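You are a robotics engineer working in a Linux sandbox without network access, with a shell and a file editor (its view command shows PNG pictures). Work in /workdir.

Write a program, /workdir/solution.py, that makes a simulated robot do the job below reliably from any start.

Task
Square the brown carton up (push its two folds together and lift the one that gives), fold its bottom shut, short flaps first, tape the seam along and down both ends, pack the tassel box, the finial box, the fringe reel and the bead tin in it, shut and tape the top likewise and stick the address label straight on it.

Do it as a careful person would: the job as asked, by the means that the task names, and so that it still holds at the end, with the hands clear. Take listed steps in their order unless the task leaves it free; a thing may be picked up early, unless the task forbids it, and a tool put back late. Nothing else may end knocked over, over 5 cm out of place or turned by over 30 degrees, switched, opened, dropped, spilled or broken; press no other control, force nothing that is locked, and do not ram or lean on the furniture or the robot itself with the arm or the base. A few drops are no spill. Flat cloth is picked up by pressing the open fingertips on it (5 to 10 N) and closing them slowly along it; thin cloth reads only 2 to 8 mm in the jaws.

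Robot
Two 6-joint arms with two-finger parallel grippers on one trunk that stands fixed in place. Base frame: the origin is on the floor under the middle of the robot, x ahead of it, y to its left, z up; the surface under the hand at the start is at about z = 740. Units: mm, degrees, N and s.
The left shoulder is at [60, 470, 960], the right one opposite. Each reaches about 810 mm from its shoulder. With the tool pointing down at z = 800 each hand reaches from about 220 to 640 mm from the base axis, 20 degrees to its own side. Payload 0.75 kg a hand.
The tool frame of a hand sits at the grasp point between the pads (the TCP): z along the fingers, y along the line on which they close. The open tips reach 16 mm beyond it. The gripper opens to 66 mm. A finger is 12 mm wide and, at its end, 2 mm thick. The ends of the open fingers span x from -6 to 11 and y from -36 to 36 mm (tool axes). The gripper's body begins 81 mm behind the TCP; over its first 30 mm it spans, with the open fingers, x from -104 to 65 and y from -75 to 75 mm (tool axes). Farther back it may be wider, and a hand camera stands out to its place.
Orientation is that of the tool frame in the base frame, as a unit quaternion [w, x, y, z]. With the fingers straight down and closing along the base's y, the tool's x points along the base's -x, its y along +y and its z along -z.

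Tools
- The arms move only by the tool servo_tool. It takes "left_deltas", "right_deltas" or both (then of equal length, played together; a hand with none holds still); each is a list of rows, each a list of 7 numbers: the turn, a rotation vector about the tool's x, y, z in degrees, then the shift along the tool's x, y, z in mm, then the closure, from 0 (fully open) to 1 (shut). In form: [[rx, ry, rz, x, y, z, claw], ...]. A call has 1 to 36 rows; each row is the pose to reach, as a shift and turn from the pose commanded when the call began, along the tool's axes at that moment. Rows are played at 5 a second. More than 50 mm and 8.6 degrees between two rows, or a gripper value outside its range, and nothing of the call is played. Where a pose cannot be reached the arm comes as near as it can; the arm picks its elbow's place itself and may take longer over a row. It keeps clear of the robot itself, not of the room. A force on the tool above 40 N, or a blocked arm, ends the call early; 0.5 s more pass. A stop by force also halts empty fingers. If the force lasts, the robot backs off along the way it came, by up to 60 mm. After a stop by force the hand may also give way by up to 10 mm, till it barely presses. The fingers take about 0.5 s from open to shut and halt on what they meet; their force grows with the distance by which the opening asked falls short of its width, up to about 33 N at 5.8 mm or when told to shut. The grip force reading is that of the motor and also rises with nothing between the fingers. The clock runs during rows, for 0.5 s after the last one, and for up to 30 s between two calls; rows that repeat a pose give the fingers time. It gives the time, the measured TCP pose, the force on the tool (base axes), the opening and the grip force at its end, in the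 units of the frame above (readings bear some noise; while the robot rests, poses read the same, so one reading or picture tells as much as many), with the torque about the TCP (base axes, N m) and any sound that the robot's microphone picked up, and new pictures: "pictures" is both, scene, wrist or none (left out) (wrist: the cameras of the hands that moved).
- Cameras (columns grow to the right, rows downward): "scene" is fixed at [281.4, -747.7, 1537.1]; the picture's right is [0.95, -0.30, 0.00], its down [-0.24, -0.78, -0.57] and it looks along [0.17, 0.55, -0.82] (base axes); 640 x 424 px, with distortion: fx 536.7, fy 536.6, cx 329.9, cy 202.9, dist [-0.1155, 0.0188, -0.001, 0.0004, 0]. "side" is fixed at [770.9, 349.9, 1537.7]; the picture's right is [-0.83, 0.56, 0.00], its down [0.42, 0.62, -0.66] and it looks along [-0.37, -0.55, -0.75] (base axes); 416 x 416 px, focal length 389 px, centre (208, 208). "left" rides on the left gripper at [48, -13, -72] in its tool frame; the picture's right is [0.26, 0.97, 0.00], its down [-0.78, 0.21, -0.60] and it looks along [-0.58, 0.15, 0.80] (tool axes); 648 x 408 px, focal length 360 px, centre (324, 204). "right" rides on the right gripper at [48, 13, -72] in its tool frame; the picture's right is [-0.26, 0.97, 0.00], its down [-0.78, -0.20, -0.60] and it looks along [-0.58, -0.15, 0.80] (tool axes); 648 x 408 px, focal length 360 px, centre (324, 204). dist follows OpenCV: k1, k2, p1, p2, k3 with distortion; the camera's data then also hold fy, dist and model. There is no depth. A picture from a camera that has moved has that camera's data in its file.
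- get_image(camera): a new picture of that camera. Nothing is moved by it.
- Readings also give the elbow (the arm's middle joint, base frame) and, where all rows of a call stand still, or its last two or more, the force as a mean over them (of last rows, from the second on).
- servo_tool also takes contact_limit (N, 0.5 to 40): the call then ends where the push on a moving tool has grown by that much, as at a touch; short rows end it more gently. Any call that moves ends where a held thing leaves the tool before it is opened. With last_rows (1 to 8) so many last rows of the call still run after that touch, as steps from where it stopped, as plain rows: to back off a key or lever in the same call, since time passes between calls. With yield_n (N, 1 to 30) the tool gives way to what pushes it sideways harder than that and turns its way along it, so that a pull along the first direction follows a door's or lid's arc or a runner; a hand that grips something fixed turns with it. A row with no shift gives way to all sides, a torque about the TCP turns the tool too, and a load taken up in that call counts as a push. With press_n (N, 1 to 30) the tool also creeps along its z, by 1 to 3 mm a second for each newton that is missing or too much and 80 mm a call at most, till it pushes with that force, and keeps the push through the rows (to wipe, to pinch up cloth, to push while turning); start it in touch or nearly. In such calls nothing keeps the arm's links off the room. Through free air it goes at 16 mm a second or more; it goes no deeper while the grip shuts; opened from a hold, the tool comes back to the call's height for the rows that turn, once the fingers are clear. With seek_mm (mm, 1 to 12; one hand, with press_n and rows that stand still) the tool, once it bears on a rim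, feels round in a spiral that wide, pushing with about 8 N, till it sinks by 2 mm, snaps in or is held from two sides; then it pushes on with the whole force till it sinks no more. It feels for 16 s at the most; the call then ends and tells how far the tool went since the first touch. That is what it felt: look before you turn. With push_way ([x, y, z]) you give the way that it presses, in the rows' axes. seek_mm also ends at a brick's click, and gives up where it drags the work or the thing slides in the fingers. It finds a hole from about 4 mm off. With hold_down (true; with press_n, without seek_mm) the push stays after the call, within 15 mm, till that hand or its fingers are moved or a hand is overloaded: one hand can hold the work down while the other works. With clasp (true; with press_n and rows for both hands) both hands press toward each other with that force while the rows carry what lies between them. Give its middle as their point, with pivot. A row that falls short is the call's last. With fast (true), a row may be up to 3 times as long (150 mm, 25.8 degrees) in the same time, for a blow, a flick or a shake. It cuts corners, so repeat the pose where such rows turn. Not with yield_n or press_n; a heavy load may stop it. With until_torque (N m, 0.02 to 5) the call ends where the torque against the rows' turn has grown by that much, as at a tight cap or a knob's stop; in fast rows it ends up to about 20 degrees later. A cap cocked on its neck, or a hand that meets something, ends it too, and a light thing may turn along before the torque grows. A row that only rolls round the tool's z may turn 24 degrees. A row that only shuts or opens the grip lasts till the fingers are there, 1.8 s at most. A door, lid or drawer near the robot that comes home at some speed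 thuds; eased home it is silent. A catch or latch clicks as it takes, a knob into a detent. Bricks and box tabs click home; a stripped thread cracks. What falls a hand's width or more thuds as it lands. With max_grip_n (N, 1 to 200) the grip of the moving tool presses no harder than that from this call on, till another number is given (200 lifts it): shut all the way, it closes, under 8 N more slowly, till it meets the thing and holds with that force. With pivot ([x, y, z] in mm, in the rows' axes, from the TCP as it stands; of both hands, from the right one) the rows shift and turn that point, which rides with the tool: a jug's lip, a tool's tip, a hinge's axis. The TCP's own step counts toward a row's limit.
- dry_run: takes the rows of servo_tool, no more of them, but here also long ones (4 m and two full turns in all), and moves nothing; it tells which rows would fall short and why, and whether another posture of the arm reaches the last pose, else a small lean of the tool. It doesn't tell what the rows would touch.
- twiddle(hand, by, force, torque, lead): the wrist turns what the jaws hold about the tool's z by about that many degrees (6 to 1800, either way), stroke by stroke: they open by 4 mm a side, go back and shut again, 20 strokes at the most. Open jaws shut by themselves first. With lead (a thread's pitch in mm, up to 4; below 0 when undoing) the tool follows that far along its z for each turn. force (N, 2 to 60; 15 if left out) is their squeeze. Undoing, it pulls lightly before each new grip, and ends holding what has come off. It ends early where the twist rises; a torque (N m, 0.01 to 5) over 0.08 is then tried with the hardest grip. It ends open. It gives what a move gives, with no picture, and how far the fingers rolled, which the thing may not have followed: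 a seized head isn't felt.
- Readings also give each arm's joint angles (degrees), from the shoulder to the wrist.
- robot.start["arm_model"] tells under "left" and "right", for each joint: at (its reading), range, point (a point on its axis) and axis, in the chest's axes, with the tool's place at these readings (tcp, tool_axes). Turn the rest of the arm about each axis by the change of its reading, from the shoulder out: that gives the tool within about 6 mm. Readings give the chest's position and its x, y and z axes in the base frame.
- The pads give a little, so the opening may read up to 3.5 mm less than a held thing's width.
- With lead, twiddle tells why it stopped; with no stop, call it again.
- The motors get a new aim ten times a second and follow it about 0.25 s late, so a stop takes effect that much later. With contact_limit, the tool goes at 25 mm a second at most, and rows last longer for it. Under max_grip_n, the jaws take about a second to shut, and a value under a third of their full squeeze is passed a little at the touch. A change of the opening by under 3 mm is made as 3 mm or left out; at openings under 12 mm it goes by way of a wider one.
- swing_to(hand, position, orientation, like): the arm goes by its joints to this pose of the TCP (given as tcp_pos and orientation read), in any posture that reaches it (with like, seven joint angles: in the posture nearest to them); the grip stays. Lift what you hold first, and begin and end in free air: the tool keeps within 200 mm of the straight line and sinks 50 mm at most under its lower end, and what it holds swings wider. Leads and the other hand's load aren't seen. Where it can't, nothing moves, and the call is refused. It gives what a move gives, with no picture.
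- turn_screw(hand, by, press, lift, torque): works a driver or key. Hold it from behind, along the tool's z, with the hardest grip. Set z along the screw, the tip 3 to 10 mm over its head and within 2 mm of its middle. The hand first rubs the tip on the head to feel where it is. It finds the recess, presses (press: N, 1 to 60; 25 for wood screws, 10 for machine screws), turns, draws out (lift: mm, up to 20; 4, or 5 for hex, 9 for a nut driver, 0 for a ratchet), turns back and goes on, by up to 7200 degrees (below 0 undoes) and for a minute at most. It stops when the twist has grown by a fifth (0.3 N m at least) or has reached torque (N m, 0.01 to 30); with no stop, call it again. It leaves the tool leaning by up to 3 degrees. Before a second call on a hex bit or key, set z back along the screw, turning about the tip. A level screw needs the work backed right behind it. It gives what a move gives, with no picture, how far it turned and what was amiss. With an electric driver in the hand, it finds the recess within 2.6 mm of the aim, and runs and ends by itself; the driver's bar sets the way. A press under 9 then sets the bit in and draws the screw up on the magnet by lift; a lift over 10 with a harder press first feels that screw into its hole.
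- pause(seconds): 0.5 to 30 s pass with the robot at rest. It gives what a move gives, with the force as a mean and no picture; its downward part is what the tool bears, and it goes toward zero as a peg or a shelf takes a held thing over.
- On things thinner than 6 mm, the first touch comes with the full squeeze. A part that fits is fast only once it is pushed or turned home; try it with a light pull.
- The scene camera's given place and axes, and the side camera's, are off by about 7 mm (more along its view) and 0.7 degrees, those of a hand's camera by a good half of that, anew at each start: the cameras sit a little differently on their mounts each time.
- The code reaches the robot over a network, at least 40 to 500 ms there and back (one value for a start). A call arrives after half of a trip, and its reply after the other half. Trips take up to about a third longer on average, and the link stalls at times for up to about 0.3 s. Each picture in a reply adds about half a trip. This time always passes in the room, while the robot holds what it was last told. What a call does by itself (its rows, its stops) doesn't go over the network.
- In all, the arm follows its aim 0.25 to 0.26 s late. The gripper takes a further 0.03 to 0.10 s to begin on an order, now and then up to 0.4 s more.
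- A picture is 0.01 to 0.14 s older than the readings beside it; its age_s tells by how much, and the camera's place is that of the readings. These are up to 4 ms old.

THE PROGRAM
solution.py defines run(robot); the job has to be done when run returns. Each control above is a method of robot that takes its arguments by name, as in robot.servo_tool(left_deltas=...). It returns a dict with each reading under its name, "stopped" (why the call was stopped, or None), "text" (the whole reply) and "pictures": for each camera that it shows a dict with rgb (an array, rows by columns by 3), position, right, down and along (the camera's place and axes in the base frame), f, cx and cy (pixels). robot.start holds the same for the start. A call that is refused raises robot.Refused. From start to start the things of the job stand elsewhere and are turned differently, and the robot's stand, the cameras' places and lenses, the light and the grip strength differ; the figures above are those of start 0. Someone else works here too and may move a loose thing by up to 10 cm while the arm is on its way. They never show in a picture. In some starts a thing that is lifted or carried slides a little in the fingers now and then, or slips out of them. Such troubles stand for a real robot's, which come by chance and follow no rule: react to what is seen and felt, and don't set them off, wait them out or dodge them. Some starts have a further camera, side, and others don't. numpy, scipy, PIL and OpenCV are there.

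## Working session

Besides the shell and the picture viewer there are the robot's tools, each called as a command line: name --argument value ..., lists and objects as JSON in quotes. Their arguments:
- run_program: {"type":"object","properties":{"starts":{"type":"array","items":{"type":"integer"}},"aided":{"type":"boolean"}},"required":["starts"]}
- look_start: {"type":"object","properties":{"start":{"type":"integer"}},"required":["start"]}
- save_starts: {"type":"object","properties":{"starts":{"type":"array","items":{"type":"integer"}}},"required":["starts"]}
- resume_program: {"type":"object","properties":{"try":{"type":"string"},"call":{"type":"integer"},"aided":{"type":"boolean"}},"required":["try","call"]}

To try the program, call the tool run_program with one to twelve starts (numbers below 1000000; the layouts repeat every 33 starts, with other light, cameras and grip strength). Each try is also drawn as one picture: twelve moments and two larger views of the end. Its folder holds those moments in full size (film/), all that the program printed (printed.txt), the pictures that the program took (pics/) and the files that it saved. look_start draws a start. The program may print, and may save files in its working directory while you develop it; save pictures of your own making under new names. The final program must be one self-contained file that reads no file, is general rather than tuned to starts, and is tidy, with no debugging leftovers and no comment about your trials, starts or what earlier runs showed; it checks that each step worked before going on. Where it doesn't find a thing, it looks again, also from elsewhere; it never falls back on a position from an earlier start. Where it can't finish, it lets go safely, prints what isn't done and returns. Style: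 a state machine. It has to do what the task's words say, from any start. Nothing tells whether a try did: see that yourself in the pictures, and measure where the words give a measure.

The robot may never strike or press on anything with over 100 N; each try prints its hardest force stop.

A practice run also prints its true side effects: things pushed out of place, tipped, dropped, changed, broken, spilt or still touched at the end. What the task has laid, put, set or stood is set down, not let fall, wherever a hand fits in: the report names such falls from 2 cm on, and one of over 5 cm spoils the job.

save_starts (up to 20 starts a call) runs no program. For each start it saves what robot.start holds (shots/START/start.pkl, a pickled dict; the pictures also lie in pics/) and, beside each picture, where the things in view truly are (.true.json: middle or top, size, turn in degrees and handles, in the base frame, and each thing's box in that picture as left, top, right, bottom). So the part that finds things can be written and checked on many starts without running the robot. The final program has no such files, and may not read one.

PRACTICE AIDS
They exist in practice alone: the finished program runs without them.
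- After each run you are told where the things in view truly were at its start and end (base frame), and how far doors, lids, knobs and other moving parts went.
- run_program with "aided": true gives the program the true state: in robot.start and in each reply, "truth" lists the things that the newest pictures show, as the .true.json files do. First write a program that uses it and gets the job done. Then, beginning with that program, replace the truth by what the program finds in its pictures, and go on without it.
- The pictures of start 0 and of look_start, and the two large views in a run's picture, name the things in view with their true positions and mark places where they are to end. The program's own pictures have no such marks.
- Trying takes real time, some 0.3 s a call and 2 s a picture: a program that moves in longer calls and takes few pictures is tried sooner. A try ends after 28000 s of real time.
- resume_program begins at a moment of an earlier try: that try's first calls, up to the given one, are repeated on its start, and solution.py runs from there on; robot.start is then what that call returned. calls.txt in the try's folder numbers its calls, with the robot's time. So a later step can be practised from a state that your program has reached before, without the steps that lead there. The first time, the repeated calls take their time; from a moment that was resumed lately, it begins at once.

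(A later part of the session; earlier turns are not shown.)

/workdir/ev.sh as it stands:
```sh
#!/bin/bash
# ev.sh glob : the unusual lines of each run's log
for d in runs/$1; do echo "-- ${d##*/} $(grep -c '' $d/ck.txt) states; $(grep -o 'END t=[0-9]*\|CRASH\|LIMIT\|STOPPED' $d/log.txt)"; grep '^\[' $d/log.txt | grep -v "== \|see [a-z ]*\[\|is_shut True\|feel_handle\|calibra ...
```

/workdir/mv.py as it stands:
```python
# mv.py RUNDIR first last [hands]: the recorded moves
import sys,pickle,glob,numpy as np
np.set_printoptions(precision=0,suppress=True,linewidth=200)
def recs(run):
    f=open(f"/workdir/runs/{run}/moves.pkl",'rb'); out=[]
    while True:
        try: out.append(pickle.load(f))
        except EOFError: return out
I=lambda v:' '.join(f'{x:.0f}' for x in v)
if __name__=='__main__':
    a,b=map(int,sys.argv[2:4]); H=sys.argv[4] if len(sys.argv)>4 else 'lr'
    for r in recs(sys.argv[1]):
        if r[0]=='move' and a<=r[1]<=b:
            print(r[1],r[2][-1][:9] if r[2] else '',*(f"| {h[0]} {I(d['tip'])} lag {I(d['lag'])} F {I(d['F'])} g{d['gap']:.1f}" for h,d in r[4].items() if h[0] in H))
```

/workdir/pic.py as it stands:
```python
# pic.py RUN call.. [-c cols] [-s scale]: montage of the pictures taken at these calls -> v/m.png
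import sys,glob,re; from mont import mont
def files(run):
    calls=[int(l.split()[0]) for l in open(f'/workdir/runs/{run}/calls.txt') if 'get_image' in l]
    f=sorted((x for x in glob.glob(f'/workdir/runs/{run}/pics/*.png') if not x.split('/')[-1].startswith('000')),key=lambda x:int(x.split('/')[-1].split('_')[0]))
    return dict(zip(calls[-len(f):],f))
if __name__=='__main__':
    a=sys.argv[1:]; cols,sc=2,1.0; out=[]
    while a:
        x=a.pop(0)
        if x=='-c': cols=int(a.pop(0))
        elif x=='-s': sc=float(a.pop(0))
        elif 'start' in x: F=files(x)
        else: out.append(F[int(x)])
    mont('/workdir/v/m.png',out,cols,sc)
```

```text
truly, at the start (base frame, mm): brown carton middle [480.0, -251.0, 742.0], turned -94.0 degrees; tassel box middle [322.0, -16.0, 755.0], turned -108.0 degrees; brown carton inside top [435.0, -248.0, 828.0], turned -94.0 degrees; finial box middle [421.0, 93.0, 757.0], turned -32.0 degrees; fringe reel middle [488.0, -47.0, 759.0], turned -94.0 degrees; bead tin middle [423.0, 197.0, 757.0], turned -37.0 degrees; address label middle [516.0, 68.0, 815.0], turned -86.0 degrees; label feeder middle [542.0, 70.0, 777.0], turned -86.0 degrees; brown carton left bottom flap middle [392.0, -210.0, 749.0], turned to 0.0 degrees (shut 90.0, open 0.0); brown carton front bottom flap middle [386.0, -245.0, 742.0], turned to 0.0 degrees (shut 90.0, open 0.0); brown carton left wall middle [482.0, -216.0, 749.0], turned to 2.0 degrees (shut 90.0, open 0.0); brown carton back bottom flap middle [375.0, -414.0, 752.0], turned to 0.0 degrees (shut 90.0, open 0.0); brown carton back wall middle [469.0, -421.0, 752.0], turned to 178.0 degrees (shut 90.0, open 0.0); brown carton right bottom flap middle [376.0, -450.0, 745.0],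 turned to -0.0 degrees (shut 90.0, open 0.0); brown carton left top flap middle [572.0, -222.0, 749.0], turned to 0.0 degrees (shut 90.0, open 0.0); brown carton right wall middle [466.0, -456.0, 745.0], turned to 2.0 degrees (shut 90.0, open 0.0)
truly, at the end (base frame, mm): brown carton middle [447.0, -101.0, 792.0], turned -49.0 degrees; tassel box middle [407.0, -134.0, 762.0], turned -51.0 degrees; brown carton inside top [381.0, -158.0, 748.0], turned -49.0 degrees; finial box middle [351.0, -187.0, 763.0], turned -49.0 degrees; fringe reel middle [413.0, -127.0, 796.0], turned -164.0 degrees; bead tin middle [350.0, -181.0, 797.0], turned -53.0 degrees; address label middle [403.0, -123.0, 845.0], turned -139.0 degrees; brown carton right top flap middle [432.0, -215.0, 839.0], turned to 90.0 degrees (shut 90.0, open 0.0); brown carton back top flap middle [346.0, -183.0, 843.0], turned to 90.3 degrees (shut 90.0, open 0.0); brown carton right wall middle [459.0, -249.0, 792.0], turned to 91.2 degrees (shut 90.0, open 0.0); brown carton back wall middle [313.0, -212.0, 792.0], turned to 88.8 degrees (shut 90.0, open 0.0); brown carton front top flap middle [414.0, -129.0, 843.0], turned to 90.3 degrees (shut 90.0, open 0.0); brown carton right bottom flap middle [432.0, -215.0, 745.0], turned to 89.7 degrees (shut 90.0, open 0.0); brown carton left top flap middle [328.0, -97.0, 838.0], turned to 91.1 degrees (shut 90.0, open 0.0); brown carton back bottom flap middle [346.0, -183.0, 742.0], turned to 90.0 degrees (shut 90.0, open 0.0); label feeder middle [542.0, 70.0, 777.0], turned -86.0 degrees
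truly, parts that move: brown carton left bottom flap turns from 90 (shut) to 0 (open) degrees: 0 at the start, 0 to 167.6 on the way, 89.7 at the end; brown carton front bottom flap turns from 90 (shut) to 0 (open) degrees: 0 at the start, 0 to 90.3 on the way, 90 at the end; brown carton left wall turns from 90 (shut) to 0 (open) degrees: 2 at the start, 2 to 135 on the way, 91.2 at the end; brown carton back bottom flap turns from 90 (shut) to 0 (open) degrees: 0 at the start, 0 to 90.3 on the way, 90 at the end; brown carton back wall turns from 90 (shut) to 0 (open) degrees: 178 at the start, 45 to 178 on the way, 88.8 at the end; brown carton right bottom flap turns from 90 (shut) to 0 (open) degrees: -0 at the start, -0 to 159 on the way, 89.7 at the end; brown carton left top flap turns from 90 (shut) to 0 (open) degrees: 0 at the start, 0 to 166.9 on the way, 91.1 at the end; brown carton right wall turns from 90 (shut) to 0 (open) degrees: 2 at the start, 2 to 135 on the way, 91.2 at the end

start 195: the program ran to its end; ended at 942 s after 359 calls; force stops 0; side effects: none; picture: runs/095_start195/film.png
truly, at the start (base frame, mm): brown carton middle [507.0, -44.0, 742.0], turned -97.0 degrees; tassel box middle [316.0, 107.0, 755.0], turned 5.0 degrees; brown carton inside top [462.0, -38.0, 828.0], turned -97.0 degrees; finial box middle [303.0, 250.0, 757.0], turned 81.0 degrees; fringe reel middle [420.0, 164.0, 759.0], turned -91.0 degrees; bead tin middle [430.0, 266.0, 757.0], turned 96.0 degrees; address label middle [525.0, 174.0, 815.0], turned -89.0 degrees; brown carton front bottom flap middle [414.0, -32.0, 742.0], turned to 0.0 degrees (shut 90.0, open 0.0); brown carton left bottom flap middle [422.0, 2.0,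 749.0], turned to 0.0 degrees (shut 90.0, open 0.0); brown carton back bottom flap middle [392.0, -200.0, 752.0], turned to 0.0 degrees (shut 90.0, open 0.0); brown carton right bottom flap middle [392.0, -236.0, 745.0], turned to -0.0 degrees (shut 90.0, open 0.0); brown carton left wall middle [511.0, -9.0, 749.0], turned to 2.0 degrees (shut 90.0, open 0.0); brown carton back wall middle [485.0, -212.0, 752.0], turned to 178.0 degrees (shut 90.0, open 0.0); brown carton right wall middle [481.0, -247.0, 745.0], turned to 2.0 degrees (shut 90.0, open 0.0); label feeder middle [551.0, 174.0, 777.0], turned -89.0 degrees; brown carton left top flap middle [600.0, -20.0, 749.0], turned to 0.0 degrees (shut 90.0, open 0.0)
truly, at the end (base frame, mm): brown carton middle [458.0, -102.0, 792.0], turned -44.0 degrees; tassel box middle [427.0, -135.0, 762.0], turned -45.0 degrees; brown carton inside top [399.0, -165.0, 748.0], turned -44.0 degrees; finial box middle [372.0, -190.0, 763.0], turned 137.0 degrees; fringe reel middle [428.0, -131.0, 796.0], turned -13.0 degrees; bead tin middle [368.0, -190.0, 797.0], turned 83.0 degrees; address label middle [416.0, -124.0, 845.0], turned -134.0 degrees; red tape gun middle [438.0, -533.0, 769.0], turned -18.0 degrees; brown carton right top flap middle [455.0, -217.0, 839.0], turned to 90.0 degrees (shut 90.0, open 0.0); brown carton back top flap middle [365.0, -193.0, 843.0], turned to 90.3 degrees (shut 90.0, open 0.0); brown carton back wall middle [335.0, -225.0, 792.0], turned to 88.3 degrees (shut 90.0, open 0.0); brown carton right wall middle [485.0, -248.0, 792.0], turned to 91.7 degrees (shut 90.0, open 0.0); label feeder middle [551.0, 174.0, 777.0], turned -89.0 degrees; brown carton front top flap middle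 [429.0, -134.0, 843.0], turned to 90.3 degrees (shut 90.0, open 0.0); brown carton left top flap middle [339.0, -110.0, 837.0], turned to 92.3 degrees (shut 90.0, open 0.0); brown carton back bottom flap middle [365.0, -193.0, 742.0], turned to 90.0 degrees (shut 90.0, open 0.0)
truly, parts that move: brown carton front bottom flap turns from 90 (shut) to 0 (open) degrees: 0 at the start, 0 to 90.3 on the way, 90 at the end; brown carton left bottom flap turns from 90 (shut) to 0 (open) degrees: 0 at the start, 0 to 167.3 on the way, 89.7 at the end; brown carton back bottom flap turns from 90 (shut) to 0 (open) degrees: 0 at the start, 0 to 90.3 on the way, 90 at the end; brown carton right bottom flap turns from 90 (shut) to 0 (open) degrees: -0 at the start, -0 to 159.3 on the way, 89.7 at the end; brown carton left wall turns from 90 (shut) to 0 (open) degrees: 2 at the start, 2 to 135 on the way, 91.7 at the end; brown carton back wall turns from 90 (shut) to 0 (open) degrees: 178 at the start, 45 to 178 on the way, 88.3 at the end; brown carton right wall turns from 90 (shut) to 0 (open) degrees: 2 at the start, 2 to 135 on the way, 91.7 at the end; brown carton left top flap turns from 90 (shut) to 0 (open) degrees: 0 at the start, 0 to 167.2 on the way, 92.3 at the end

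start 196: the program ran to its end; ended at 845 s after 351 calls; force stops 0; side effects: none; picture: runs/095_start196/film.png
truly, at the start (base frame, mm): brown carton middle [428.0, -144.0, 742.0], turned -85.0 degrees; tassel box middle [311.0, 47.0, 755.0], turned -23.0 degrees; brown carton inside top [383.0, -148.0, 828.0], turned -85.0 degrees; finial box middle [301.0, 194.0, 757.0], turned -118.0 degrees; fringe reel middle [439.0, 64.0, 759.0], turned -104.0 degrees; bead tin middle [424.0, 171.0, 757.0], turned 61.0 degrees; address label middle [544.0, 152.0, 815.0], turned -117.0 degrees; brown carton back wall middle [442.0, -313.0, 752.0], turned to 178.0 degrees (shut 90.0, open 0.0); brown carton back bottom flap middle [349.0, -321.0, 752.0], turned to 0.0 degrees (shut 90.0, open 0.0); brown carton back top flap middle [536.0, -305.0, 752.0], turned to 0.0 degrees (shut 90.0, open 0.0); brown carton left wall middle [425.0, -109.0, 749.0], turned to 2.0 degrees (shut 90.0, open 0.0); brown carton front bottom flap middle [334.0, -152.0, 742.0], turned to 0.0 degrees (shut 90.0, open 0.0); brown carton left bottom flap middle [335.0, -117.0, 749.0], turned to 0.0 degrees (shut 90.0, open 0.0); brown carton front top flap middle [521.0, -136.0, 742.0], turned to 0.0 degrees (shut 90.0, open 0.0); brown carton left top flap middle [514.0, -101.0, 749.0], turned to 0.0 degrees (shut 90.0, open 0.0); label feeder middle [567.0, 141.0, 777.0], turned -117.0 degrees
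truly, at the end (base frame, mm): brown carton middle [447.0, -103.0, 792.0], turned -49.0 degrees; tassel box middle [414.0, -131.0, 762.0], turned -47.0 degrees; brown carton inside top [381.0, -160.0, 748.0], turned -49.0 degrees; finial box middle [351.0, -186.0, 763.0], turned -46.0 degrees; fringe reel middle [414.0, -128.0, 796.0], turned -11.0 degrees; bead tin middle [349.0, -183.0, 797.0], turned 57.0 degrees; address label middle [401.0, -125.0, 845.0], turned -139.0 degrees; brown carton right top flap middle [432.0, -217.0, 839.0], turned to 90.0 degrees (shut 90.0, open 0.0); brown carton back top flap middle [345.0, -185.0, 843.0], turned to 90.3 degrees (shut 90.0, open 0.0); brown carton right wall middle [459.0, -251.0, 792.0], turned to 91.4 degrees (shut 90.0, open 0.0); brown carton back wall middle [312.0, -213.0, 792.0], turned to 88.6 degrees (shut 90.0, open 0.0); red tape gun middle [512.0, -566.0, 769.0], turned 1.0 degrees; brown carton front top flap middle [414.0, -131.0, 843.0], turned to 90.3 degrees (shut 90.0, open 0.0); label feeder middle [567.0, 141.0, 777.0], turned -117.0 degrees; brown carton left top flap middle [327.0, -99.0, 838.0], turned to 91.4 degrees (shut 90.0, open 0.0); brown carton back bottom flap middle [345.0, -185.0, 742.0], turned to 90.0 degrees (shut 90.0, open 0.0)
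truly, parts that move: brown carton back wall turns from 90 (shut) to 0 (open) degrees: 178 at the start, 45 to 178 on the way, 88.6 at the end; brown carton back bottom flap turns from 90 (shut) to 0 (open) degrees: 0 at the start, 0 to 90.3 on the way, 90 at the end; brown carton back top flap turns from 90 (shut) to 0 (open) degrees: 0 at the start, -3.4 to 90.3 on the way, 90.3 at the end; brown carton left wall turns from 90 (shut) to 0 (open) degrees: 2 at the start, 2 to 135 on the way, 91.4 at the end; brown carton front bottom flap turns from 90 (shut) to 0 (open) degrees: 0 at the start, 0 to 90.3 on the way, 90 at the end; brown carton left bottom flap turns from 90 (shut) to 0 (open) degrees: 0 at the start, 0 to 167.7 on the way, 89.7 at the end; brown carton front top flap turns from 90 (shut) to 0 (open) degrees: 0 at the start, 0 to 90.3 on the way, 90.3 at the end; brown carton left top flap turns from 90 (shut) to 0 (open) degrees: 0 at the start, 0 to 167.6 on the way, 91.4 at the end
```

```bash
cd /workdir; for r in runs/095_*; do echo "== $r: $(tail -1 $r/printed.txt | cut -c1-150)"; done; ./ev.sh '095_*' | grep -v "see carton NOT FOUND" | cut -c1-200
```

```text
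== runs/095_start185: 
== runs/095_start186: 
== runs/095_start187: 
== runs/095_start188: 
== runs/095_start189: 
== runs/095_start190: 
== runs/095_start191: 
== runs/095_start192: 
== runs/095_start193: 
== runs/095_start194: 
== runs/095_start195: 
== runs/095_start196: 
-- 095_start185 33 states; END t=866
-- 095_start186 33 states; END t=828
-- 095_start187 38 states; END t=907
[213]    ! ['pick'] ['stopped in row 3 (left hand): the held thing left the tool; the commanded pose is now the measured one']
[213] pack: the left hand has lost what it held
[231]    ! ['put'] ['stopped in row 1 (left hand): the force on the tool passed its limit at 40 N (the readings are from after the stop); the commanded pose is now the me
[231] pack: stopped in row 1 (left hand): the force on the tool passed its limit at 40 N (the readings are from after the stop); the commanded pose is now the measured on
-- 095_start188 47 states; END t=1024
[162]    ! ['take_gun'] ['stopped in row 5 (right hand): the held thing left the tool; the commanded pose is now the measured one']
[162] tape: the right hand has lost what it held
[196]     is_shut False
-- 095_start189 37 states; END t=899
-- 095_start190 35 states; END t=857
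-- 095_start191 31 states; END t=785
-- 095_start192 35 states; END t=870
-- 095_start193 33 states; END t=857
-- 095_start194 40 states; END t=916
[31]    ! ['put'] ['stopped in row 5 (left hand): the held thing left the tool; the commanded pose is now the measured one']
[31] make_room: the left hand has lost what it held
[57] make_room: something lies where the fringe reel is to go
-- 095_start195 36 states; END t=942
[26]    see fringe reel NOT FOUND off None  cpu0.5 
-- 095_start196 31 states; END t=844
[214]    see fringe reel NOT FOUND off None  cpu0.5 
```

```bash
cd /workdir && for r in runs/095_*; do echo "== $r: $(grep -h -i 'job is done\|not done' $r/printed.txt $r/log.txt | tail -1| cut -c1-150)"; done; awk -F'[][]' '$2>=200 && $2<=262' runs/095_start187/log.txt | cut -c1-220; cat src/60_goods.py
```

```text
== runs/095_start185: [341] The job is done.
== runs/095_start186: [335] The job is done.
== runs/095_start187: [405] The job is done.
== runs/095_start188: [444] The job is done.
== runs/095_start189: [365] The job is done.
== runs/095_start190: [366] The job is done.
== runs/095_start191: [339] The job is done.
== runs/095_start192: [338] The job is done.
== runs/095_start193: [347] The job is done.
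== runs/095_start194: [399] The job is done.
== runs/095_start195: [354] The job is done.
== runs/095_start196: [346] The job is done.
[202]    see carton [ 386.9 -150.   101.2   92.2    1.5    2.     1.7    0. ] off None  cpu0.2 ? None
[202]    see carton [ 386.9 -150.   101.2   92.2    1.5    2.     1.8    0. ] off None  cpu0.1 ? None
[202]     tape_share 1.0
[202]    see carton NOT FOUND off None  cpu0.8 ? None
[202]    see carton [ 387.5 -151.1  101.5   92.4   92.2   90.1   93.1   90. ] off None  cpu0.1 ? None
[202]     tape_share 0.1724137931034483
[202]    see carton [ 386.9 -150.   101.2   92.2    1.5    1.8    1.8    0. ] off None  cpu0.1 ? None
[202] == pack top t=469
[207]    see carton [357.3 -70.5 123.2  92.4   1.8   0.    2.5   2.3] off None  cpu0.1 ? None
[209]    see tassel box [329.7 204.8 -45. ] off None  cpu0.0 
[213]    ! ['pick'] ['stopped in row 3 (left hand): the held thing left the tool; the commanded pose is now the measured one']
[213] pack: the left hand has lost what it held
[219] == pack top t=506
[221]    see tassel box [318.8 139.9 125.9] off None  cpu0.6 
[223]    see tassel box [317.9 140.1 126.6] off None  cpu0.0 
[231]    ! ['put'] ['stopped in row 1 (left hand): the force on the tool passed its limit at 40 N (the readings are from after the stop); the commanded pose is now the mea']
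[231] pack: stopped in row 1 (left hand): the force on the tool passed its limit at 40 N (the readings are from after the stop); the commanded pose is now the measured one
[236] == pack top t=530
[238]    see tassel box [298.3 195.9 104.9] off None  cpu0.5 
[240]    see tassel box [298.9 193.6 105.4] off None  cpu0.0 
[249] == pack top t=561
[252]    see carton [357.  -70.8 123.1  92.3   1.    0.    1.3   1.5] off None  cpu0.1 ? None
[254]    see finial box [404.6 254.9 -29.8] off None  cpu0.0 
# ---------------------------------------------------------------- the goods

GENTLE_GRIP, FULL_GRIP = 12, 200
HOLD_DEPTH = 25.0  # how far the fingertips reach down a good's sides
HOLD_LEAN = 15.0
CRAMPED = -4.0  # the ease under which a good cannot be taken where it lies
FLOOR = TABLE + 2 * CARD
STOWAGE = {"tassel box": (38, 19, None),  # mm across the carton, the tilt it goes in with, and what it stands on
           "finial box": (-37, -18, None),
           "fringe reel": (45, 23, "tassel box"),
           "bead tin": (-38, -18, "finial box")}


class Hold:
    """A good in one hand's fingers, which lean along it."""

    def __init__(self, scene, name, arm, lean):
        self.robot, self.name, self.look, self.arm, self.lean = scene.robot, name, scene[name].look, arm, lean
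        self.level = min(self.look.size[2] - HOLD_DEPTH, self.look.size[2] / 2 - 6)  # of the fingertips over its foot
        self.tries = 0  # at setting it down

    def way(self, place, above=0.0, gap=None, more_lean=0.0):
        return Way(place @ tip_at((0, 0, self.level + above), aim(0, self.lean + more_lean)), gap=gap)

    def thing_at(self, place):
        return Thing(self.look, *place.p[:2], place.yaw)

    def turns(self, place):
        """The good's place, turned in each way in which the hand can take it."""
        length, width, _ = self.look.size
        return [place @ Pose((0, 0, 0), rot_z(angle)) for angle in range(0, 360, 15 if length == width else 180)]

    def ease(self, place):
        """Over 0 if the joints have room and the hand is clear of the neighbours."""
        arm = self.arm
        track = max(arm.postures([self.way(place, above).pose for above in (0, 65)]), key=lambda track: track[0][4])
        free = self.robot.clearance(arm, track[0], leave_out=(self.name, "table"))
        return min(arm.track_room(track) - 5, np.abs(track[:, 4]).min() - 5, free, 15)

    def best_turn(self, place):
        outward = azimuth(place.p - self.arm.shoulder)
        return max(self.turns(place), key=lambda turned: self.ease(turned) - abs(wrap(turned.yaw - outward)) / 30)

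    def best_ease(self, place):
        return self.ease(self.best_turn(place))

    def hover(self, place):
        place = self.best_turn(place)
        self.robot.travel(**{self.arm.name: [self.way(place, 65, OPENING), self.way(place)]})

    def slide(self, start, end):
        """Presses the fingertips on the good and draws it over the table."""
        def way(place, axes, above=0.0, push=0.0):
            return Way(tip_at(place((0, 0, self.look.size[2] + above)), axes), push=-push * UP)

        def ease(axes):
            track = arm.best_track([way(place, axes).pose for place in (start, end)])
            free = min(robot.clearance(arm, q, leave_out=(self.name, "table")) for q in track)
            return min(arm.track_room(track) - 5, np.abs(track[:, 4]).min() - 5, free, 10) - 10 * axes[2, 2]

        robot, arm = self.robot, self.arm
        robot.set_gap(arm, 14)
        axes = max((aim(towards, lean, 180 * (lean > HOLD_LEAN))  # so the rubber edge of the tips is the lower one
                    for towards in range(0, 360, 20) for lean in (12, 25, 35)), key=ease)
        robot.travel(**{arm.name: [way(start, axes, 90), way(start, axes), way(end, axes)]})
        robot.go(arm, way(start, axes, 3), way(start, axes, 0, 7), way(end, axes, 0, 7), way(end, axes, 6), speed=50)
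        robot.go(arm, way(end, axes, 90), Way(gap=OPENING), speed=100)

    def pick(self, place):
        """Takes the good from under the hand and lifts it a little; its width tells whether it is tipped."""
        robot, arm = self.robot, self.arm
        place = min(self.turns(place), key=lambda turned: self.way(turned).pose.apart(arm.aimed)[1])
        robot.move({arm.name: self.way(place, 40)}, {arm.name: self.way(place, 12)}, {"rows": 1}, speed=70)
        if arm.lag[2] > 8:
            robot.go(arm, self.way(place, 65), speed=100)
            raise Trouble(f"a fingertip has met something on its way down to the {self.name}")
        robot.go(arm, self.way(place), speed=70)
        robot.move({arm.name: Way(gap=0)}, {"rows": 5}, max_grip_n=GENTLE_GRIP)
        looks = [look for look in (self.look, *GOOD_LOOKS[self.name]) if -11 < arm.gap - look.size[1] < 4]
        if not looks:
            let_go(robot, arm, OPENING)
            raise Trouble(f"the {self.name} is not between the fingers")
        self.look, arm.held, (length, width, height) = looks[0], arm.gap, looks[0].size
        arm.carried = np.array([(x, 0, TIP + self.level - height / 2, width * 0.6) for x in (-length / 4, length / 4)])
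        robot.go(arm, self.way(place, 60), speed=100)

    def put(self, place):
        """Sets the good down, unless something is felt in the way."""
        robot, arm, place = self.robot, self.arm, self.best_turn(place)
        robot.travel(**{arm.name: [self.way(place, 55), self.way(place)]})
        robot.move({arm.name: self.way(place, 16)}, {"rows": 1}, speed=60)
        free = arm.lag[2] < 9
        if free:
            robot.go(arm, self.way(place, -2), speed=30)
            let_go(robot, arm, OPENING)
        robot.go(arm, self.way(place, 65), speed=100)
        if not free:
            raise Trouble(f"something lies where the {self.name} is to go")

    @property
    def fit_to_stow(self):
        return self.arm is self.robot.left and self.lean == HOLD_LEAN


def hold_for(scene, name, place):
    """The hold that a good is stowed in, or else one that reaches it."""
    holds = [Hold(scene, name, arm, lean) for arm in scene.robot.arms.values() for lean in (HOLD_LEAN, 25, 35)]
    return max(holds, key=lambda hold: min(hold.best_ease(place), 0))


def let_go(robot, arm, gap):
    arm.empty()
    arm.gap_goal = arm.gap
    robot.move({arm.name: Way(gap=gap)}, {"rows": 3}, max_grip_n=FULL_GRIP)


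def stow(hold, stance, heights):
    """Sets the good that is held into the carton, given the heights of those that are in it.

    A box on either side and a round good on each box leave the short flaps room to be bent down inside.
    The hand is nearly as wide as the carton, so it keeps to the middle and tilts the good to its side.
    A good that has slid in the fingers touches down early, so each try allows for more of that.
    """
    def way(above):
        return hold.way(place.shifted(above * UP), more_lean=above * 0.07)

    robot, arm, (across, tilt, under) = hold.robot, hold.arm, STOWAGE[hold.name]
    floor, inward = Pose((*stance[:2], FLOOR), rot_z(stance[3] + 180)), (0, 8, -6)[(hold.tries - 1) % 3]
    level = heights.get(under, 0) + hold.look.size[1] / 2 * cos_sin(abs(tilt))[1]
    place = floor @ Pose((0, across - np.sign(across) * inward, level), rot_x(tilt))
    column = [way(above) for above in np.linspace(215 - level, 12, 5)]
    try:
        robot.travel(left=column)
        robot.go(arm, *column[1:], speed=90)
        short = arm.lag[2]
        if short < 8:
            robot.go(arm, way(-2), speed=30)
        if short < 4 + 4 * hold.tries:
            let_go(robot, arm, arm.gap + 14)
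    except Slip:
        if (np.abs(floor.inverse()(arm.pose.p)[:2]) > (80, 55)).any():
            raise
        let_go(robot, arm, 40)
        column = [way for way in column if way.pose.p[2] > arm.pose.p[2] - 5]
    robot.go(arm, *column[::-1], speed=120)
    if arm.held:
        raise Trouble(f"something keeps the {hold.name} from going down into the carton")
```

```bash
cd /workdir && python3 mv.py 095_start187 224 236 l | cut -c1-230; sed -n '224,236p' runs/095_start187/calls.txt | cut -c1-260; python3 pic.py 095_start187 221 223 238 -s 0.6
```

```text
224 pick | l 317 140 757 lag -0 -0 -0 F -0 -1 4 g66.0
225 pick | l 319 141 746 lag 1 1 1 F -0 0 5 g66.0
226 pick | l 318 140 746 lag -0 -1 1 F -2 4 4 g46.8
227 pick | l 314 138 802 lag -4 -2 -3 F -1 -1 -8 g46.8
228 put | l 300 193 799 lag -0 0 -1 F 5 -7 -5 g46.8
229 put | l 298 194 760 lag -2 1 -1 F -1 -0 4 g46.8
230 put | l 299 193 745 lag -1 1 2 F -8 8 15 g46.7
231 put | l 296 191 746 lag 0 0 0 F 2 -1 2 g60.8
232  | l 294 201 763 lag 0 3 -2 F 4 -5 -7 g66.0
233  | l 297 200 963 lag 3 1 -1 F 6 -4 -0 g66.0
235  | l 299 200 964 lag 1 0 1 F 1 2 3 g66.0
224 511.8 s servo_tool
225 512.5 s servo_tool
226 515.7 s servo_tool
227 517.4 s servo_tool
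228 519.1 s servo_tool
229 520.7 s servo_tool
230 522.0 s servo_tool
231 522.8 s servo_tool
232 523.8 s servo_tool
233 527.0 s servo_tool
234 527.8 s swing_to
235 529.0 s servo_tool
236 529.7 s swing_to
```

```bash
cd /workdir && cat src/20_arms.py
```

```text
# ---------------------------------------------------------------- arms

UPPER_ARM = vec(60, 0, 300)
FOREARM = 300.0
HAND_LENGTH = 199.7
TIP = 16.0
OPENING = 66.0
JOINT_LOW = vec(-175, -104, 11.3, -175, -105, -175)
JOINT_HIGH = vec(175, 70, 178, 175, 126, 175)
STRAIGHT = 10.0  # degrees of wrist bend, under which its two rolls cannot be told apart
GIVE = vec(0.67, 0.162, 0.165, 0.9, 0.62, 2.6)  # degrees that a joint yields to one N m
DRAG = vec(0.22, 0.55, 0.40, 0.11, 0.07, 0.27)  # degrees that it trails by its friction
HAND_BALLS = np.array([(0, 0, -180, 42), (0, 0, -140, 42), (-45, 0, -108, 36), (-78, 0, -108, 36), (44, 0, -84, 34),
                       *((0, y, -96, 26) for y in (-58, -20, 20, 58))])  # x, y, z, radius
FINGER_BALLS = np.array([(0, 1, 10, 7), (0, 4, -10, 10), (0, 7, -35, 15), (0, 10, -62, 19)])
MARGIN = 30.0  # kept from everything on the way through free air


class Way:
    """A waypoint of one hand; what is left out stays, except the push, which ends."""

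    def __init__(self, pose=None, gap=None, push=(0, 0, 0)):
        self.pose, self.gap, self.push = pose, gap, vec(*push)


def tip_at(point, axes):
    """The TCP pose that has the fingertips at a point."""
    return Pose(vec(*point) - TIP * axes[:, 2], axes)


def finely(poses):
    """A path of poses, in steps short enough to follow the wrist by."""
    steps = poses[:1]
    for start, end in zip(poses, poses[1:]):
        count = int(np.max(np.divide(start.apart(end), (40, 8)))) + 1
        steps += [start.blend(end, (i + 1) / count) for i in range(count)]
    return steps


class Arm:
    """One arm: its kinematics, the errors of its readings and what it was last told."""

    def __init__(self, name):
        self.name = name
        self.side = 1 if name == "right" else -1
        self.shoulder = vec(60, -470 * self.side, 960)
        self.errors = np.zeros(15)  # joint zeros, base shift, camera shift, camera turn
        self.greys = []  # the colours that the fingers have had in the camera's pictures
        self.read = self.sent = self.goal = None
        self.astray = False  # the servo has fallen short, so that `sent` is not quite what it holds to
        self.gap = self.gap_goal = OPENING
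        self.force = np.zeros(3)
        self.push = np.zeros(3)
        self.trail = np.zeros(6)
        self.empty()

    def empty(self):
        self.held = 0.0  # the width of what the fingers hold
        self.load = (0.0, np.zeros(3))  # weight in N and its place in the tool's axes
        self.point = vec(0, 0, TIP)  # where the hand, or what it holds, pushes
        self.carried = np.zeros((0, 4))  # balls round what it holds

    def chain(self, q):
        """Joint axes, points on them and the TCP pose of the ideal arm."""
        s = self.side
        base = rot_z(s * q[0])
        elbow = self.shoulder + base @ rot_y(q[1]) @ UPPER_ARM
        fore = base @ rot_y(q[1] + q[2])
        wrist = elbow + FOREARM * fore[:, 2]
        rolled = fore @ rot_z(s * q[3])
        tool = rolled @ rot_y(q[4]) @ rot_z(s * q[5])
        axes = np.array([s * UP, base[:, 1], base[:, 1], s * fore[:, 2], rolled[:, 1], s * tool[:, 2]])
        points = np.array([self.shoulder, self.shoulder, elbow, wrist, wrist, wrist])
        return axes, points, Pose(wrist + HAND_LENGTH * tool[:, 2], tool)

    def forward(self, q):
        return self.chain(q)[2]

    def inverse(self, pose, near=None):
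        """Joint angles of the ideal arm; beyond its reach, those of the stretched arm."""
        s = self.side
        w = pose.p - HAND_LENGTH * pose.R[:, 2] - self.shoulder
        upper = np.linalg.norm(UPPER_ARM)
        kink = np.degrees(np.arctan2(UPPER_ARM[0], UPPER_ARM[2]))
        c = (w @ w - upper ** 2 - FOREARM ** 2) / (2 * upper * FOREARM)
        bend = np.arccos(np.clip(c, -1, 1))
        lift = np.arctan2(np.hypot(w[0], w[1]), w[2])
        lift -= np.arctan2(FOREARM * np.sin(bend), upper + FOREARM * np.cos(bend))
        yaw, q2, q3 = azimuth(w), np.degrees(lift) - kink, np.degrees(bend) + kink
        m = (rot_z(yaw) @ rot_y(q2 + q3)).T @ pose.R
        q4, q6 = azimuth(m[:, 2]), azimuth((-m[2, 0], m[2, 1]))
        q5 = np.degrees(np.arccos(np.clip(m[2, 2], -1, 1)))
        both = [vec(s * yaw, q2, q3, s * q4, q5, s * q6),
                vec(s * yaw, q2, q3, s * wrap(q4 + 180), -q5, s * wrap(q6 + 180))]
        if near is None:
            return min(both, key=lambda q: abs(q[3]))
        for q in both:
            q[[3, 5]] = near[[3, 5]] + wrap(q[[3, 5]] - near[[3, 5]])
        return min(both, key=lambda q: np.abs(q - near).sum())

    def true_pose(self, q, errors=None):
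        errors = self.errors if errors is None else errors
        return self.forward(q + errors[:6]).shifted(errors[6:9])

    def joints_for(self, pose, near=None):
        """The joint readings at which the tool truly has this pose."""
        zeros = self.errors[:6]
        return self.inverse(pose.shifted(-self.errors[6:9]), None if near is None else near + zeros) - zeros

    def room(self, q):
        """Degrees left to the nearest joint limit; not over 0 if the arm is stretched out."""
        return min((q + self.errors[:6] - JOINT_LOW).min(), (q - JOINT_LOW).min(), (JOINT_HIGH - q).min())

    def postures(self, poses):
        """For each way of holding the wrist, the joint angles along a path of poses."""
        plain = self.joints_for(poses[0])
        flipped = plain * vec(1, 1, 1, 1, -1, 1) + vec(0, 0, 0, 180, 0, 180)
        flipped[[3, 5]] = wrap(flipped[[3, 5]])
        tracks = []
        for q in (plain, flipped):
            track = []
            for pose in poses:
                q = self.joints_for(pose, q)
                track.append(q)
            tracks.append(np.array(track))
        return tracks

    def track_room(self, track):
        """Degrees left to the limits along a track; a wrist that rolls fast counts as a limit."""
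        jerk = np.abs(np.diff(track[:, 3], prepend=track[0, 3])).max()
        return min(min(self.room(q) for q in track), 60 - jerk)

    def best_track(self, poses):
        """The roomier posture; of two with room enough, the nearer. With a load the wrist is seldom flipped."""
        def worth(track):
            flips = track[0, 4] * self.goal[4] < 0
            flipping = flips * (14 if self.held else 1)
            return min(self.track_room(track), 20) - np.abs(track[0] - self.goal).max() / 100 - flipping

        return max(self.postures(poses), key=worth)

    def hover(self, q, height):
        """Joint angles that have the fingertips higher up, with the wrist held as it is."""
        def miss(bends):
            tip = self.true_pose(np.r_[q[0], bends, q[3:]])((0, 0, TIP)) - target
            return [tip[2], tip @ heading(self.side * q[0]) / 2, (bends[1] - q[2]) / 10]

        if height <= 0:
            return q
        target = self.true_pose(q)((0, 0, TIP)) + height * UP
        return np.r_[q[0], least_squares(miss, q[1:3], bounds=((-100, min(25, q[2] - 1)), (90, 180))).x, q[3:]]

    def balls(self, q):
        """Middles and radii of balls that cover the forearm, the hand and what it holds."""
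        _, points, tool = self.chain(q + self.errors[:6])
        finger = FINGER_BALLS + vec(0, self.gap_goal / 2, 0, 0)
        hand = np.vstack([HAND_BALLS, finger, finger * vec(1, -1, 1, 1), self.carried])
        middles = np.vstack([np.linspace(points[2], points[3], 7), tool(hand[:, :3])]) + self.errors[6:9]
        return middles, np.r_[np.full(7, 38), hand[:, 3]]

    @property
    def pose(self):
        return self.true_pose(self.read)

    @property
    def aimed(self):
        return self.true_pose(self.goal)

    @property
    def busy(self):
        return self.held > 0 or self.push.any()

    @property
    def lag(self):
        """How far the point at which the hand pushes lies from where it was sent."""
        return self.pose(self.point) - self.aimed(self.point)

    def command_for(self, q, trail, push):
        """The pose to ask for, so that the soft joints come to q and press with the push."""
        axes, points, tool = self.chain(q)
        shoulder, elbow, wrist = points[1:4]
        loads = [(1, -7.85 * UP, shoulder + 0.65 * (elbow - shoulder)),
                 (2, -3.14 * UP, elbow + 0.35 * (wrist - elbow)),
                 (3, -3.92 * UP, elbow + 0.85 * (wrist - elbow)),
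                 (4, -1.08 * UP, wrist + 45 * tool.R[:, 2]),
                 (5, -5.40 * UP, wrist + tool.R @ vec(-12, 0, 105)),
                 (5, -self.load[0] * UP, tool(self.load[1])),
                 (5, -push, tool(self.point))]
        torque = np.zeros(6)
        for last, force, place in loads:
            torque[:last + 1] += np.sum(np.cross(place - points, force) * axes, axis=1)[:last + 1] / 1000
        return self.forward(q - GIVE * torque + DRAG * trail)


class Robot:
    """Moves the hands along true poses in the base frame."""

    def __init__(self, link):
        self.link = link
        self.heard = []
        self.arms = {name: Arm(name) for name in HANDS}
        self.left, self.right = self.arms["left"], self.arms["right"]
        self.things = {"table": Solid(Pose(TABLE * UP), block((500, 0, -100), (4000, 4000, 200))),
                       "platform": Solid(Pose(TABLE * UP), block((0, 0, 43), (372, 1400, 100))),
                       "leaflet": Solid(Pose((610, -230, TABLE), rot_y(38)), block((100, 0, 150), (200, 500, 300)))}
        self.note(link.start)
        for arm in self.arms.values():
            arm.goal = arm.read

    def other(self, arm):
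        return self.right if arm is self.left else self.left

    def note(self, reply):
        for name, arm in self.arms.items():
            if name + "_tcp_pos" in reply:
                arm.read = np.delete(vec(*reply[name + "_joint angles"]), 2)
                arm.gap, arm.force = reply[name + "_finger_gap"], vec(*reply[name + "_ft_force"])
        for line in reply["text"].splitlines():
            if line.startswith("heard"):
                self.heard += re.findall(r"\w+", line)[1:]
        return reply

    def sounds(self):
        """What has been heard since the last asking."""
        heard, self.heard = self.heard, []
        return heard

    def swing(self, arm, q):
        """Goes by the joints through free air; also settles what the commanded pose is."""
        pose = arm.command_for(q, np.zeros(6), np.zeros(3))
        try:
            reply = self.link.swing_to(hand=arm.name, position=pose.p.tolist(), orientation=to_quaternion(pose.R),
                                       like=np.insert(q, 2, 0).tolist())
        except self.link.Refused as why:
            raise NoSwing(f"the {arm.name} arm cannot swing: {why}")
        self.note(reply)
        arm.sent, arm.goal, arm.trail, arm.push, arm.astray = pose, q, np.zeros(6), np.zeros(3), False
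        if reply["stopped"]:
            self.halted()
            raise Trouble(reply["stopped"])

    def halted(self):
        """A stop leaves both hands commanded to stay where they are."""
        for arm in self.arms.values():
            arm.goal, arm.trail, arm.push = arm.read, np.zeros(6), np.zeros(3)
            arm.sent = arm.command_for(arm.read, arm.trail, arm.push)

    def plan(self, legs, speed, spin):
        """Rows of (joints, gap, push) for each hand that the legs name."""
        arms = [arm for arm in self.arms.values() if any(arm.name in leg for leg in legs)]
        now = {arm.name: (arm.goal, arm.gap_goal, arm.push) for arm in arms}
        rows = []
        for leg in legs:
            count, ends = leg.get("rows", 1), {}
            for arm in arms:
                q, gap, push = now[arm.name]
                way = leg.get(arm.name, Way(push=push))
                start = arm.true_pose(q)
                target = start if way.pose is None else way.pose
                by_joints = not isinstance(target, Pose)
                if by_joints:
                    track = [arm.true_pose(q + t * (target - q)) for t in np.linspace(0, 1, 9)]
                    shift, angle = 8 * np.max([a.apart(b) for a, b in zip(track, track[1:])], axis=0)
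                else:
                    shift, angle = start.apart(target)
                count = max(count, 5 * shift / leg.get("speed", speed), 5 * angle / leg.get("spin", spin))
                ends[arm.name] = (start, target, by_joints, gap if way.gap is None else way.gap, way.push)
            count = int(np.ceil(count - 1e-6))
            begin = dict(now)
            for t in np.arange(1, count + 1) / count:
                for arm in arms:
                    start, target, by_joints, gap, push = ends[arm.name]
                    q0, gap0, push0 = begin[arm.name]
                    if by_joints:
                        q = q0 + t * (target - q0)
                    else:
                        q = arm.joints_for(start.blend(target, t, arm.point), now[arm.name][0])
                    if (q < JOINT_LOW - 4).any() or (q > JOINT_HIGH + 2).any():
                        raise Trouble(f"the {arm.name} arm cannot reach {np.round(arm.true_pose(q).p)}")
                    now[arm.name] = (q, gap0 + t * (gap - gap0), push0 + t * (push - push0))
                rows.append(dict(now))
        return arms, rows

    def commands(self, arms, rows):
        """The poses and gaps to ask for, in steps that one row of the servo can take."""
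        steps, before = [], {arm.name: (arm.sent, arm.gap_goal) for arm in arms}
        for row in rows:
            after = {}
            for arm in arms:
                q, gap, push = row[arm.name]
                arm.trail = np.clip(arm.trail + (q - arm.goal) / (0.5 * DRAG), -1, 1)
                arm.goal, arm.gap_goal, arm.push = q, gap, push
                after[arm.name] = (arm.command_for(q, arm.trail, push), gap)
            shift, angle = np.max([before[name][0].apart(after[name][0]) for name in after], axis=0)
            count = int(max(shift / 48, angle / 8.3)) + 1
            steps += [{name: (before[name][0].blend(pose, (i + 1) / count), gap) for name, (pose, gap) in after.items()}
                      for i in range(count)]
            before = after
        return steps

    def move(self, *legs, speed=200.0, spin=37.0, **options):
        """Plays legs of the form {hand: Way}; a Way holds a pose or joint angles."""
        arms, rows = self.plan(legs, speed, spin)
        steps = self.commands(arms, rows)
        for first in range(0, len(steps), 36):
            deltas = {}
            for arm in arms:
                origin = arm.sent.inverse()
                deltas[arm.name + "_deltas"] = lines = []
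                for arm.sent, gap in (step[arm.name] for step in steps[first:first + 36]):
                    delta = origin @ arm.sent
                    lines.append([*rotvec_of(delta.R).tolist(), *delta.p.tolist(),
                                  float(np.clip(1 - gap / OPENING, 0, 1))])
            try:
                reply = self.note(self.link.servo_tool(**deltas, **options))
            except self.link.Refused as why:
                self.halted()
                raise Trouble(f"a move is refused: {why}")
            if reply["stopped"]:
                self.halted()
                for arm in arms:
                    arm.gap_goal = OPENING * (1 - deltas[arm.name + "_deltas"][-1][-1])
            for arm in arms:
                arm.astray |= f"{arm.name} hand out of reach" in reply["text"]
                if arm.gap < arm.held - 13:
                    arm.empty()
                    raise Slip(f"the {arm.name} hand has lost what it held")
            if reply["stopped"]:
                raise Trouble(reply["stopped"])

    def clearance(self, arm, q, other_q=None, leave_out=()):
        """The least gap from an arm to the things in the room and to the other arm, if its joints are given."""
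        middles, radii = arm.balls(q)
        gaps = [solid.distance(middles) for name, solid in self.things.items() if name not in leave_out]
        if other_q is not None:
            theirs, their_radii = self.other(arm).balls(other_q)
            gaps.append((np.linalg.norm(middles[:, None] - theirs, axis=2) - their_radii).min(1))
        return (np.min(gaps, axis=0) - radii).min()

    def shortfall(self, routes):
        """By how much routes that are played together come too near to anything, except about their ends."""
        tracks = {name: np.vstack([np.linspace(a, b, 8 + 24 * (i == 2))
                                   for i, (a, b) in enumerate(zip(route, route[1:]))])
                  for name, route in routes.items()}
        worst = 0.0
        for name, track in tracks.items():
            arm, other = self.arms[name], HANDS[name == "left"]
            others = tracks.get(other, [self.arms[other].goal] * len(track))
            gaps = vec(*(self.clearance(arm, q, other_q) for q, other_q in zip(track, others)))
            places = np.array([arm.forward(q).p for q in track])
            needed = [np.interp(np.linalg.norm(places - places[end], axis=1), (130, 230),
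                                (min(gaps[end] - 5, MARGIN), MARGIN)) for end in (0, -1)]
            worst = max(worst, (np.minimum(*needed) - gaps).max())
        return worst

    def route(self, arm, end):
        """Joint angles on a way up, across and down that is no higher than need be."""
        routes = []
        for level in (TABLE, 830, *range(900, 1400, 80)):
            rise, fall = (level - arm.true_pose(q)((0, 0, TIP))[2] for q in (arm.goal, end))
            route = [arm.goal, arm.hover(arm.goal, rise / 2), arm.hover(arm.goal, rise),
                     arm.hover(end, fall), arm.hover(end, fall / 2), end]
            routes.append((self.shortfall({arm.name: route}), route))
            if routes[-1][0] == 0:
                break
        return min(routes, key=lambda pair: pair[0])[1]

    def travel(self, **paths):
        """Takes each hand through free air to the start of its path, in a posture that suits the whole path."""
        self.reach({name: Way(self.arms[name].best_track(finely([way.pose for way in path]))[0], path[0].gap)
                    for name, path in paths.items()})

    def flip_aside(self, arm, bend):
        """Passes the straight wrist far from everything and with no other joint moving."""
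        before, after = (vec(15, -10, 125, 0, np.copysign(STRAIGHT + 2, side), 0) for side in (arm.goal[4], bend))
        self.reach({arm.name: Way(before)}, detour=False)
        self.swing(arm, after)

    def reach(self, leg, detour=True):
        """Goes to joint angles; the servo cannot pass a straight wrist, so that bit is swung."""
        routes = {name: self.route(self.arms[name], way.pose) for name, way in leg.items()}
        if len(routes) > 1 and self.shortfall(routes) > 5:
            for name in sorted(routes, key=lambda name: self.shortfall({name: routes[name]})):
                self.reach({name: leg[name]}, detour)
            return
        if self.shortfall(routes) > MARGIN - 5:
            raise Trouble(f"no free way for the {' and '.join(routes)} hand")
        legs = [{name: Way(route[i], leg[name].gap if i > 2 else None) for name, route in routes.items()
                 if i == 5 or (route[i] != route[i - 1]).any()} for i in range(1, 6)]
        before, beyond = {}, {}
        for name, (_, _, start, end, _, _) in routes.items():
            if start[4] * end[4] < 0 or min(abs(start[4]), abs(end[4])) < STRAIGHT - 1:
                span = end[4] - start[4] or 1e-3
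                first, last = np.clip(sorted((bend - start[4]) / span for bend in (-STRAIGHT, STRAIGHT)), 0, 1)
                beyond[name] = start + last * (end - start)
                before[name] = Way(start + first * (end - start), leg[name].gap)
        if beyond:
            self.move(*filter(None, legs[:2]), {**legs[2], **before})
            for name, q in beyond.items():
                try:
                    self.swing(self.arms[name], q)
                except NoSwing:
                    if not detour:
                        raise
                    self.flip_aside(self.arms[name], q[4])
                    self.reach(leg, detour=False)
                    return
            legs = legs[2:]
        self.move(*filter(None, legs))
        for arm in (self.arms[name] for name in leg if self.arms[name].astray):
            self.swing(arm, arm.goal)

    def go(self, arm, *ways, **options):
        self.move(*({arm.name: way if isinstance(way, Way) else Way(way)} for way in ways), **options)

    def set_gap(self, arm, gap, rows=3, **options):
        self.move({arm.name: Way(gap=gap, push=arm.push)}, {"rows": rows}, **options)
```

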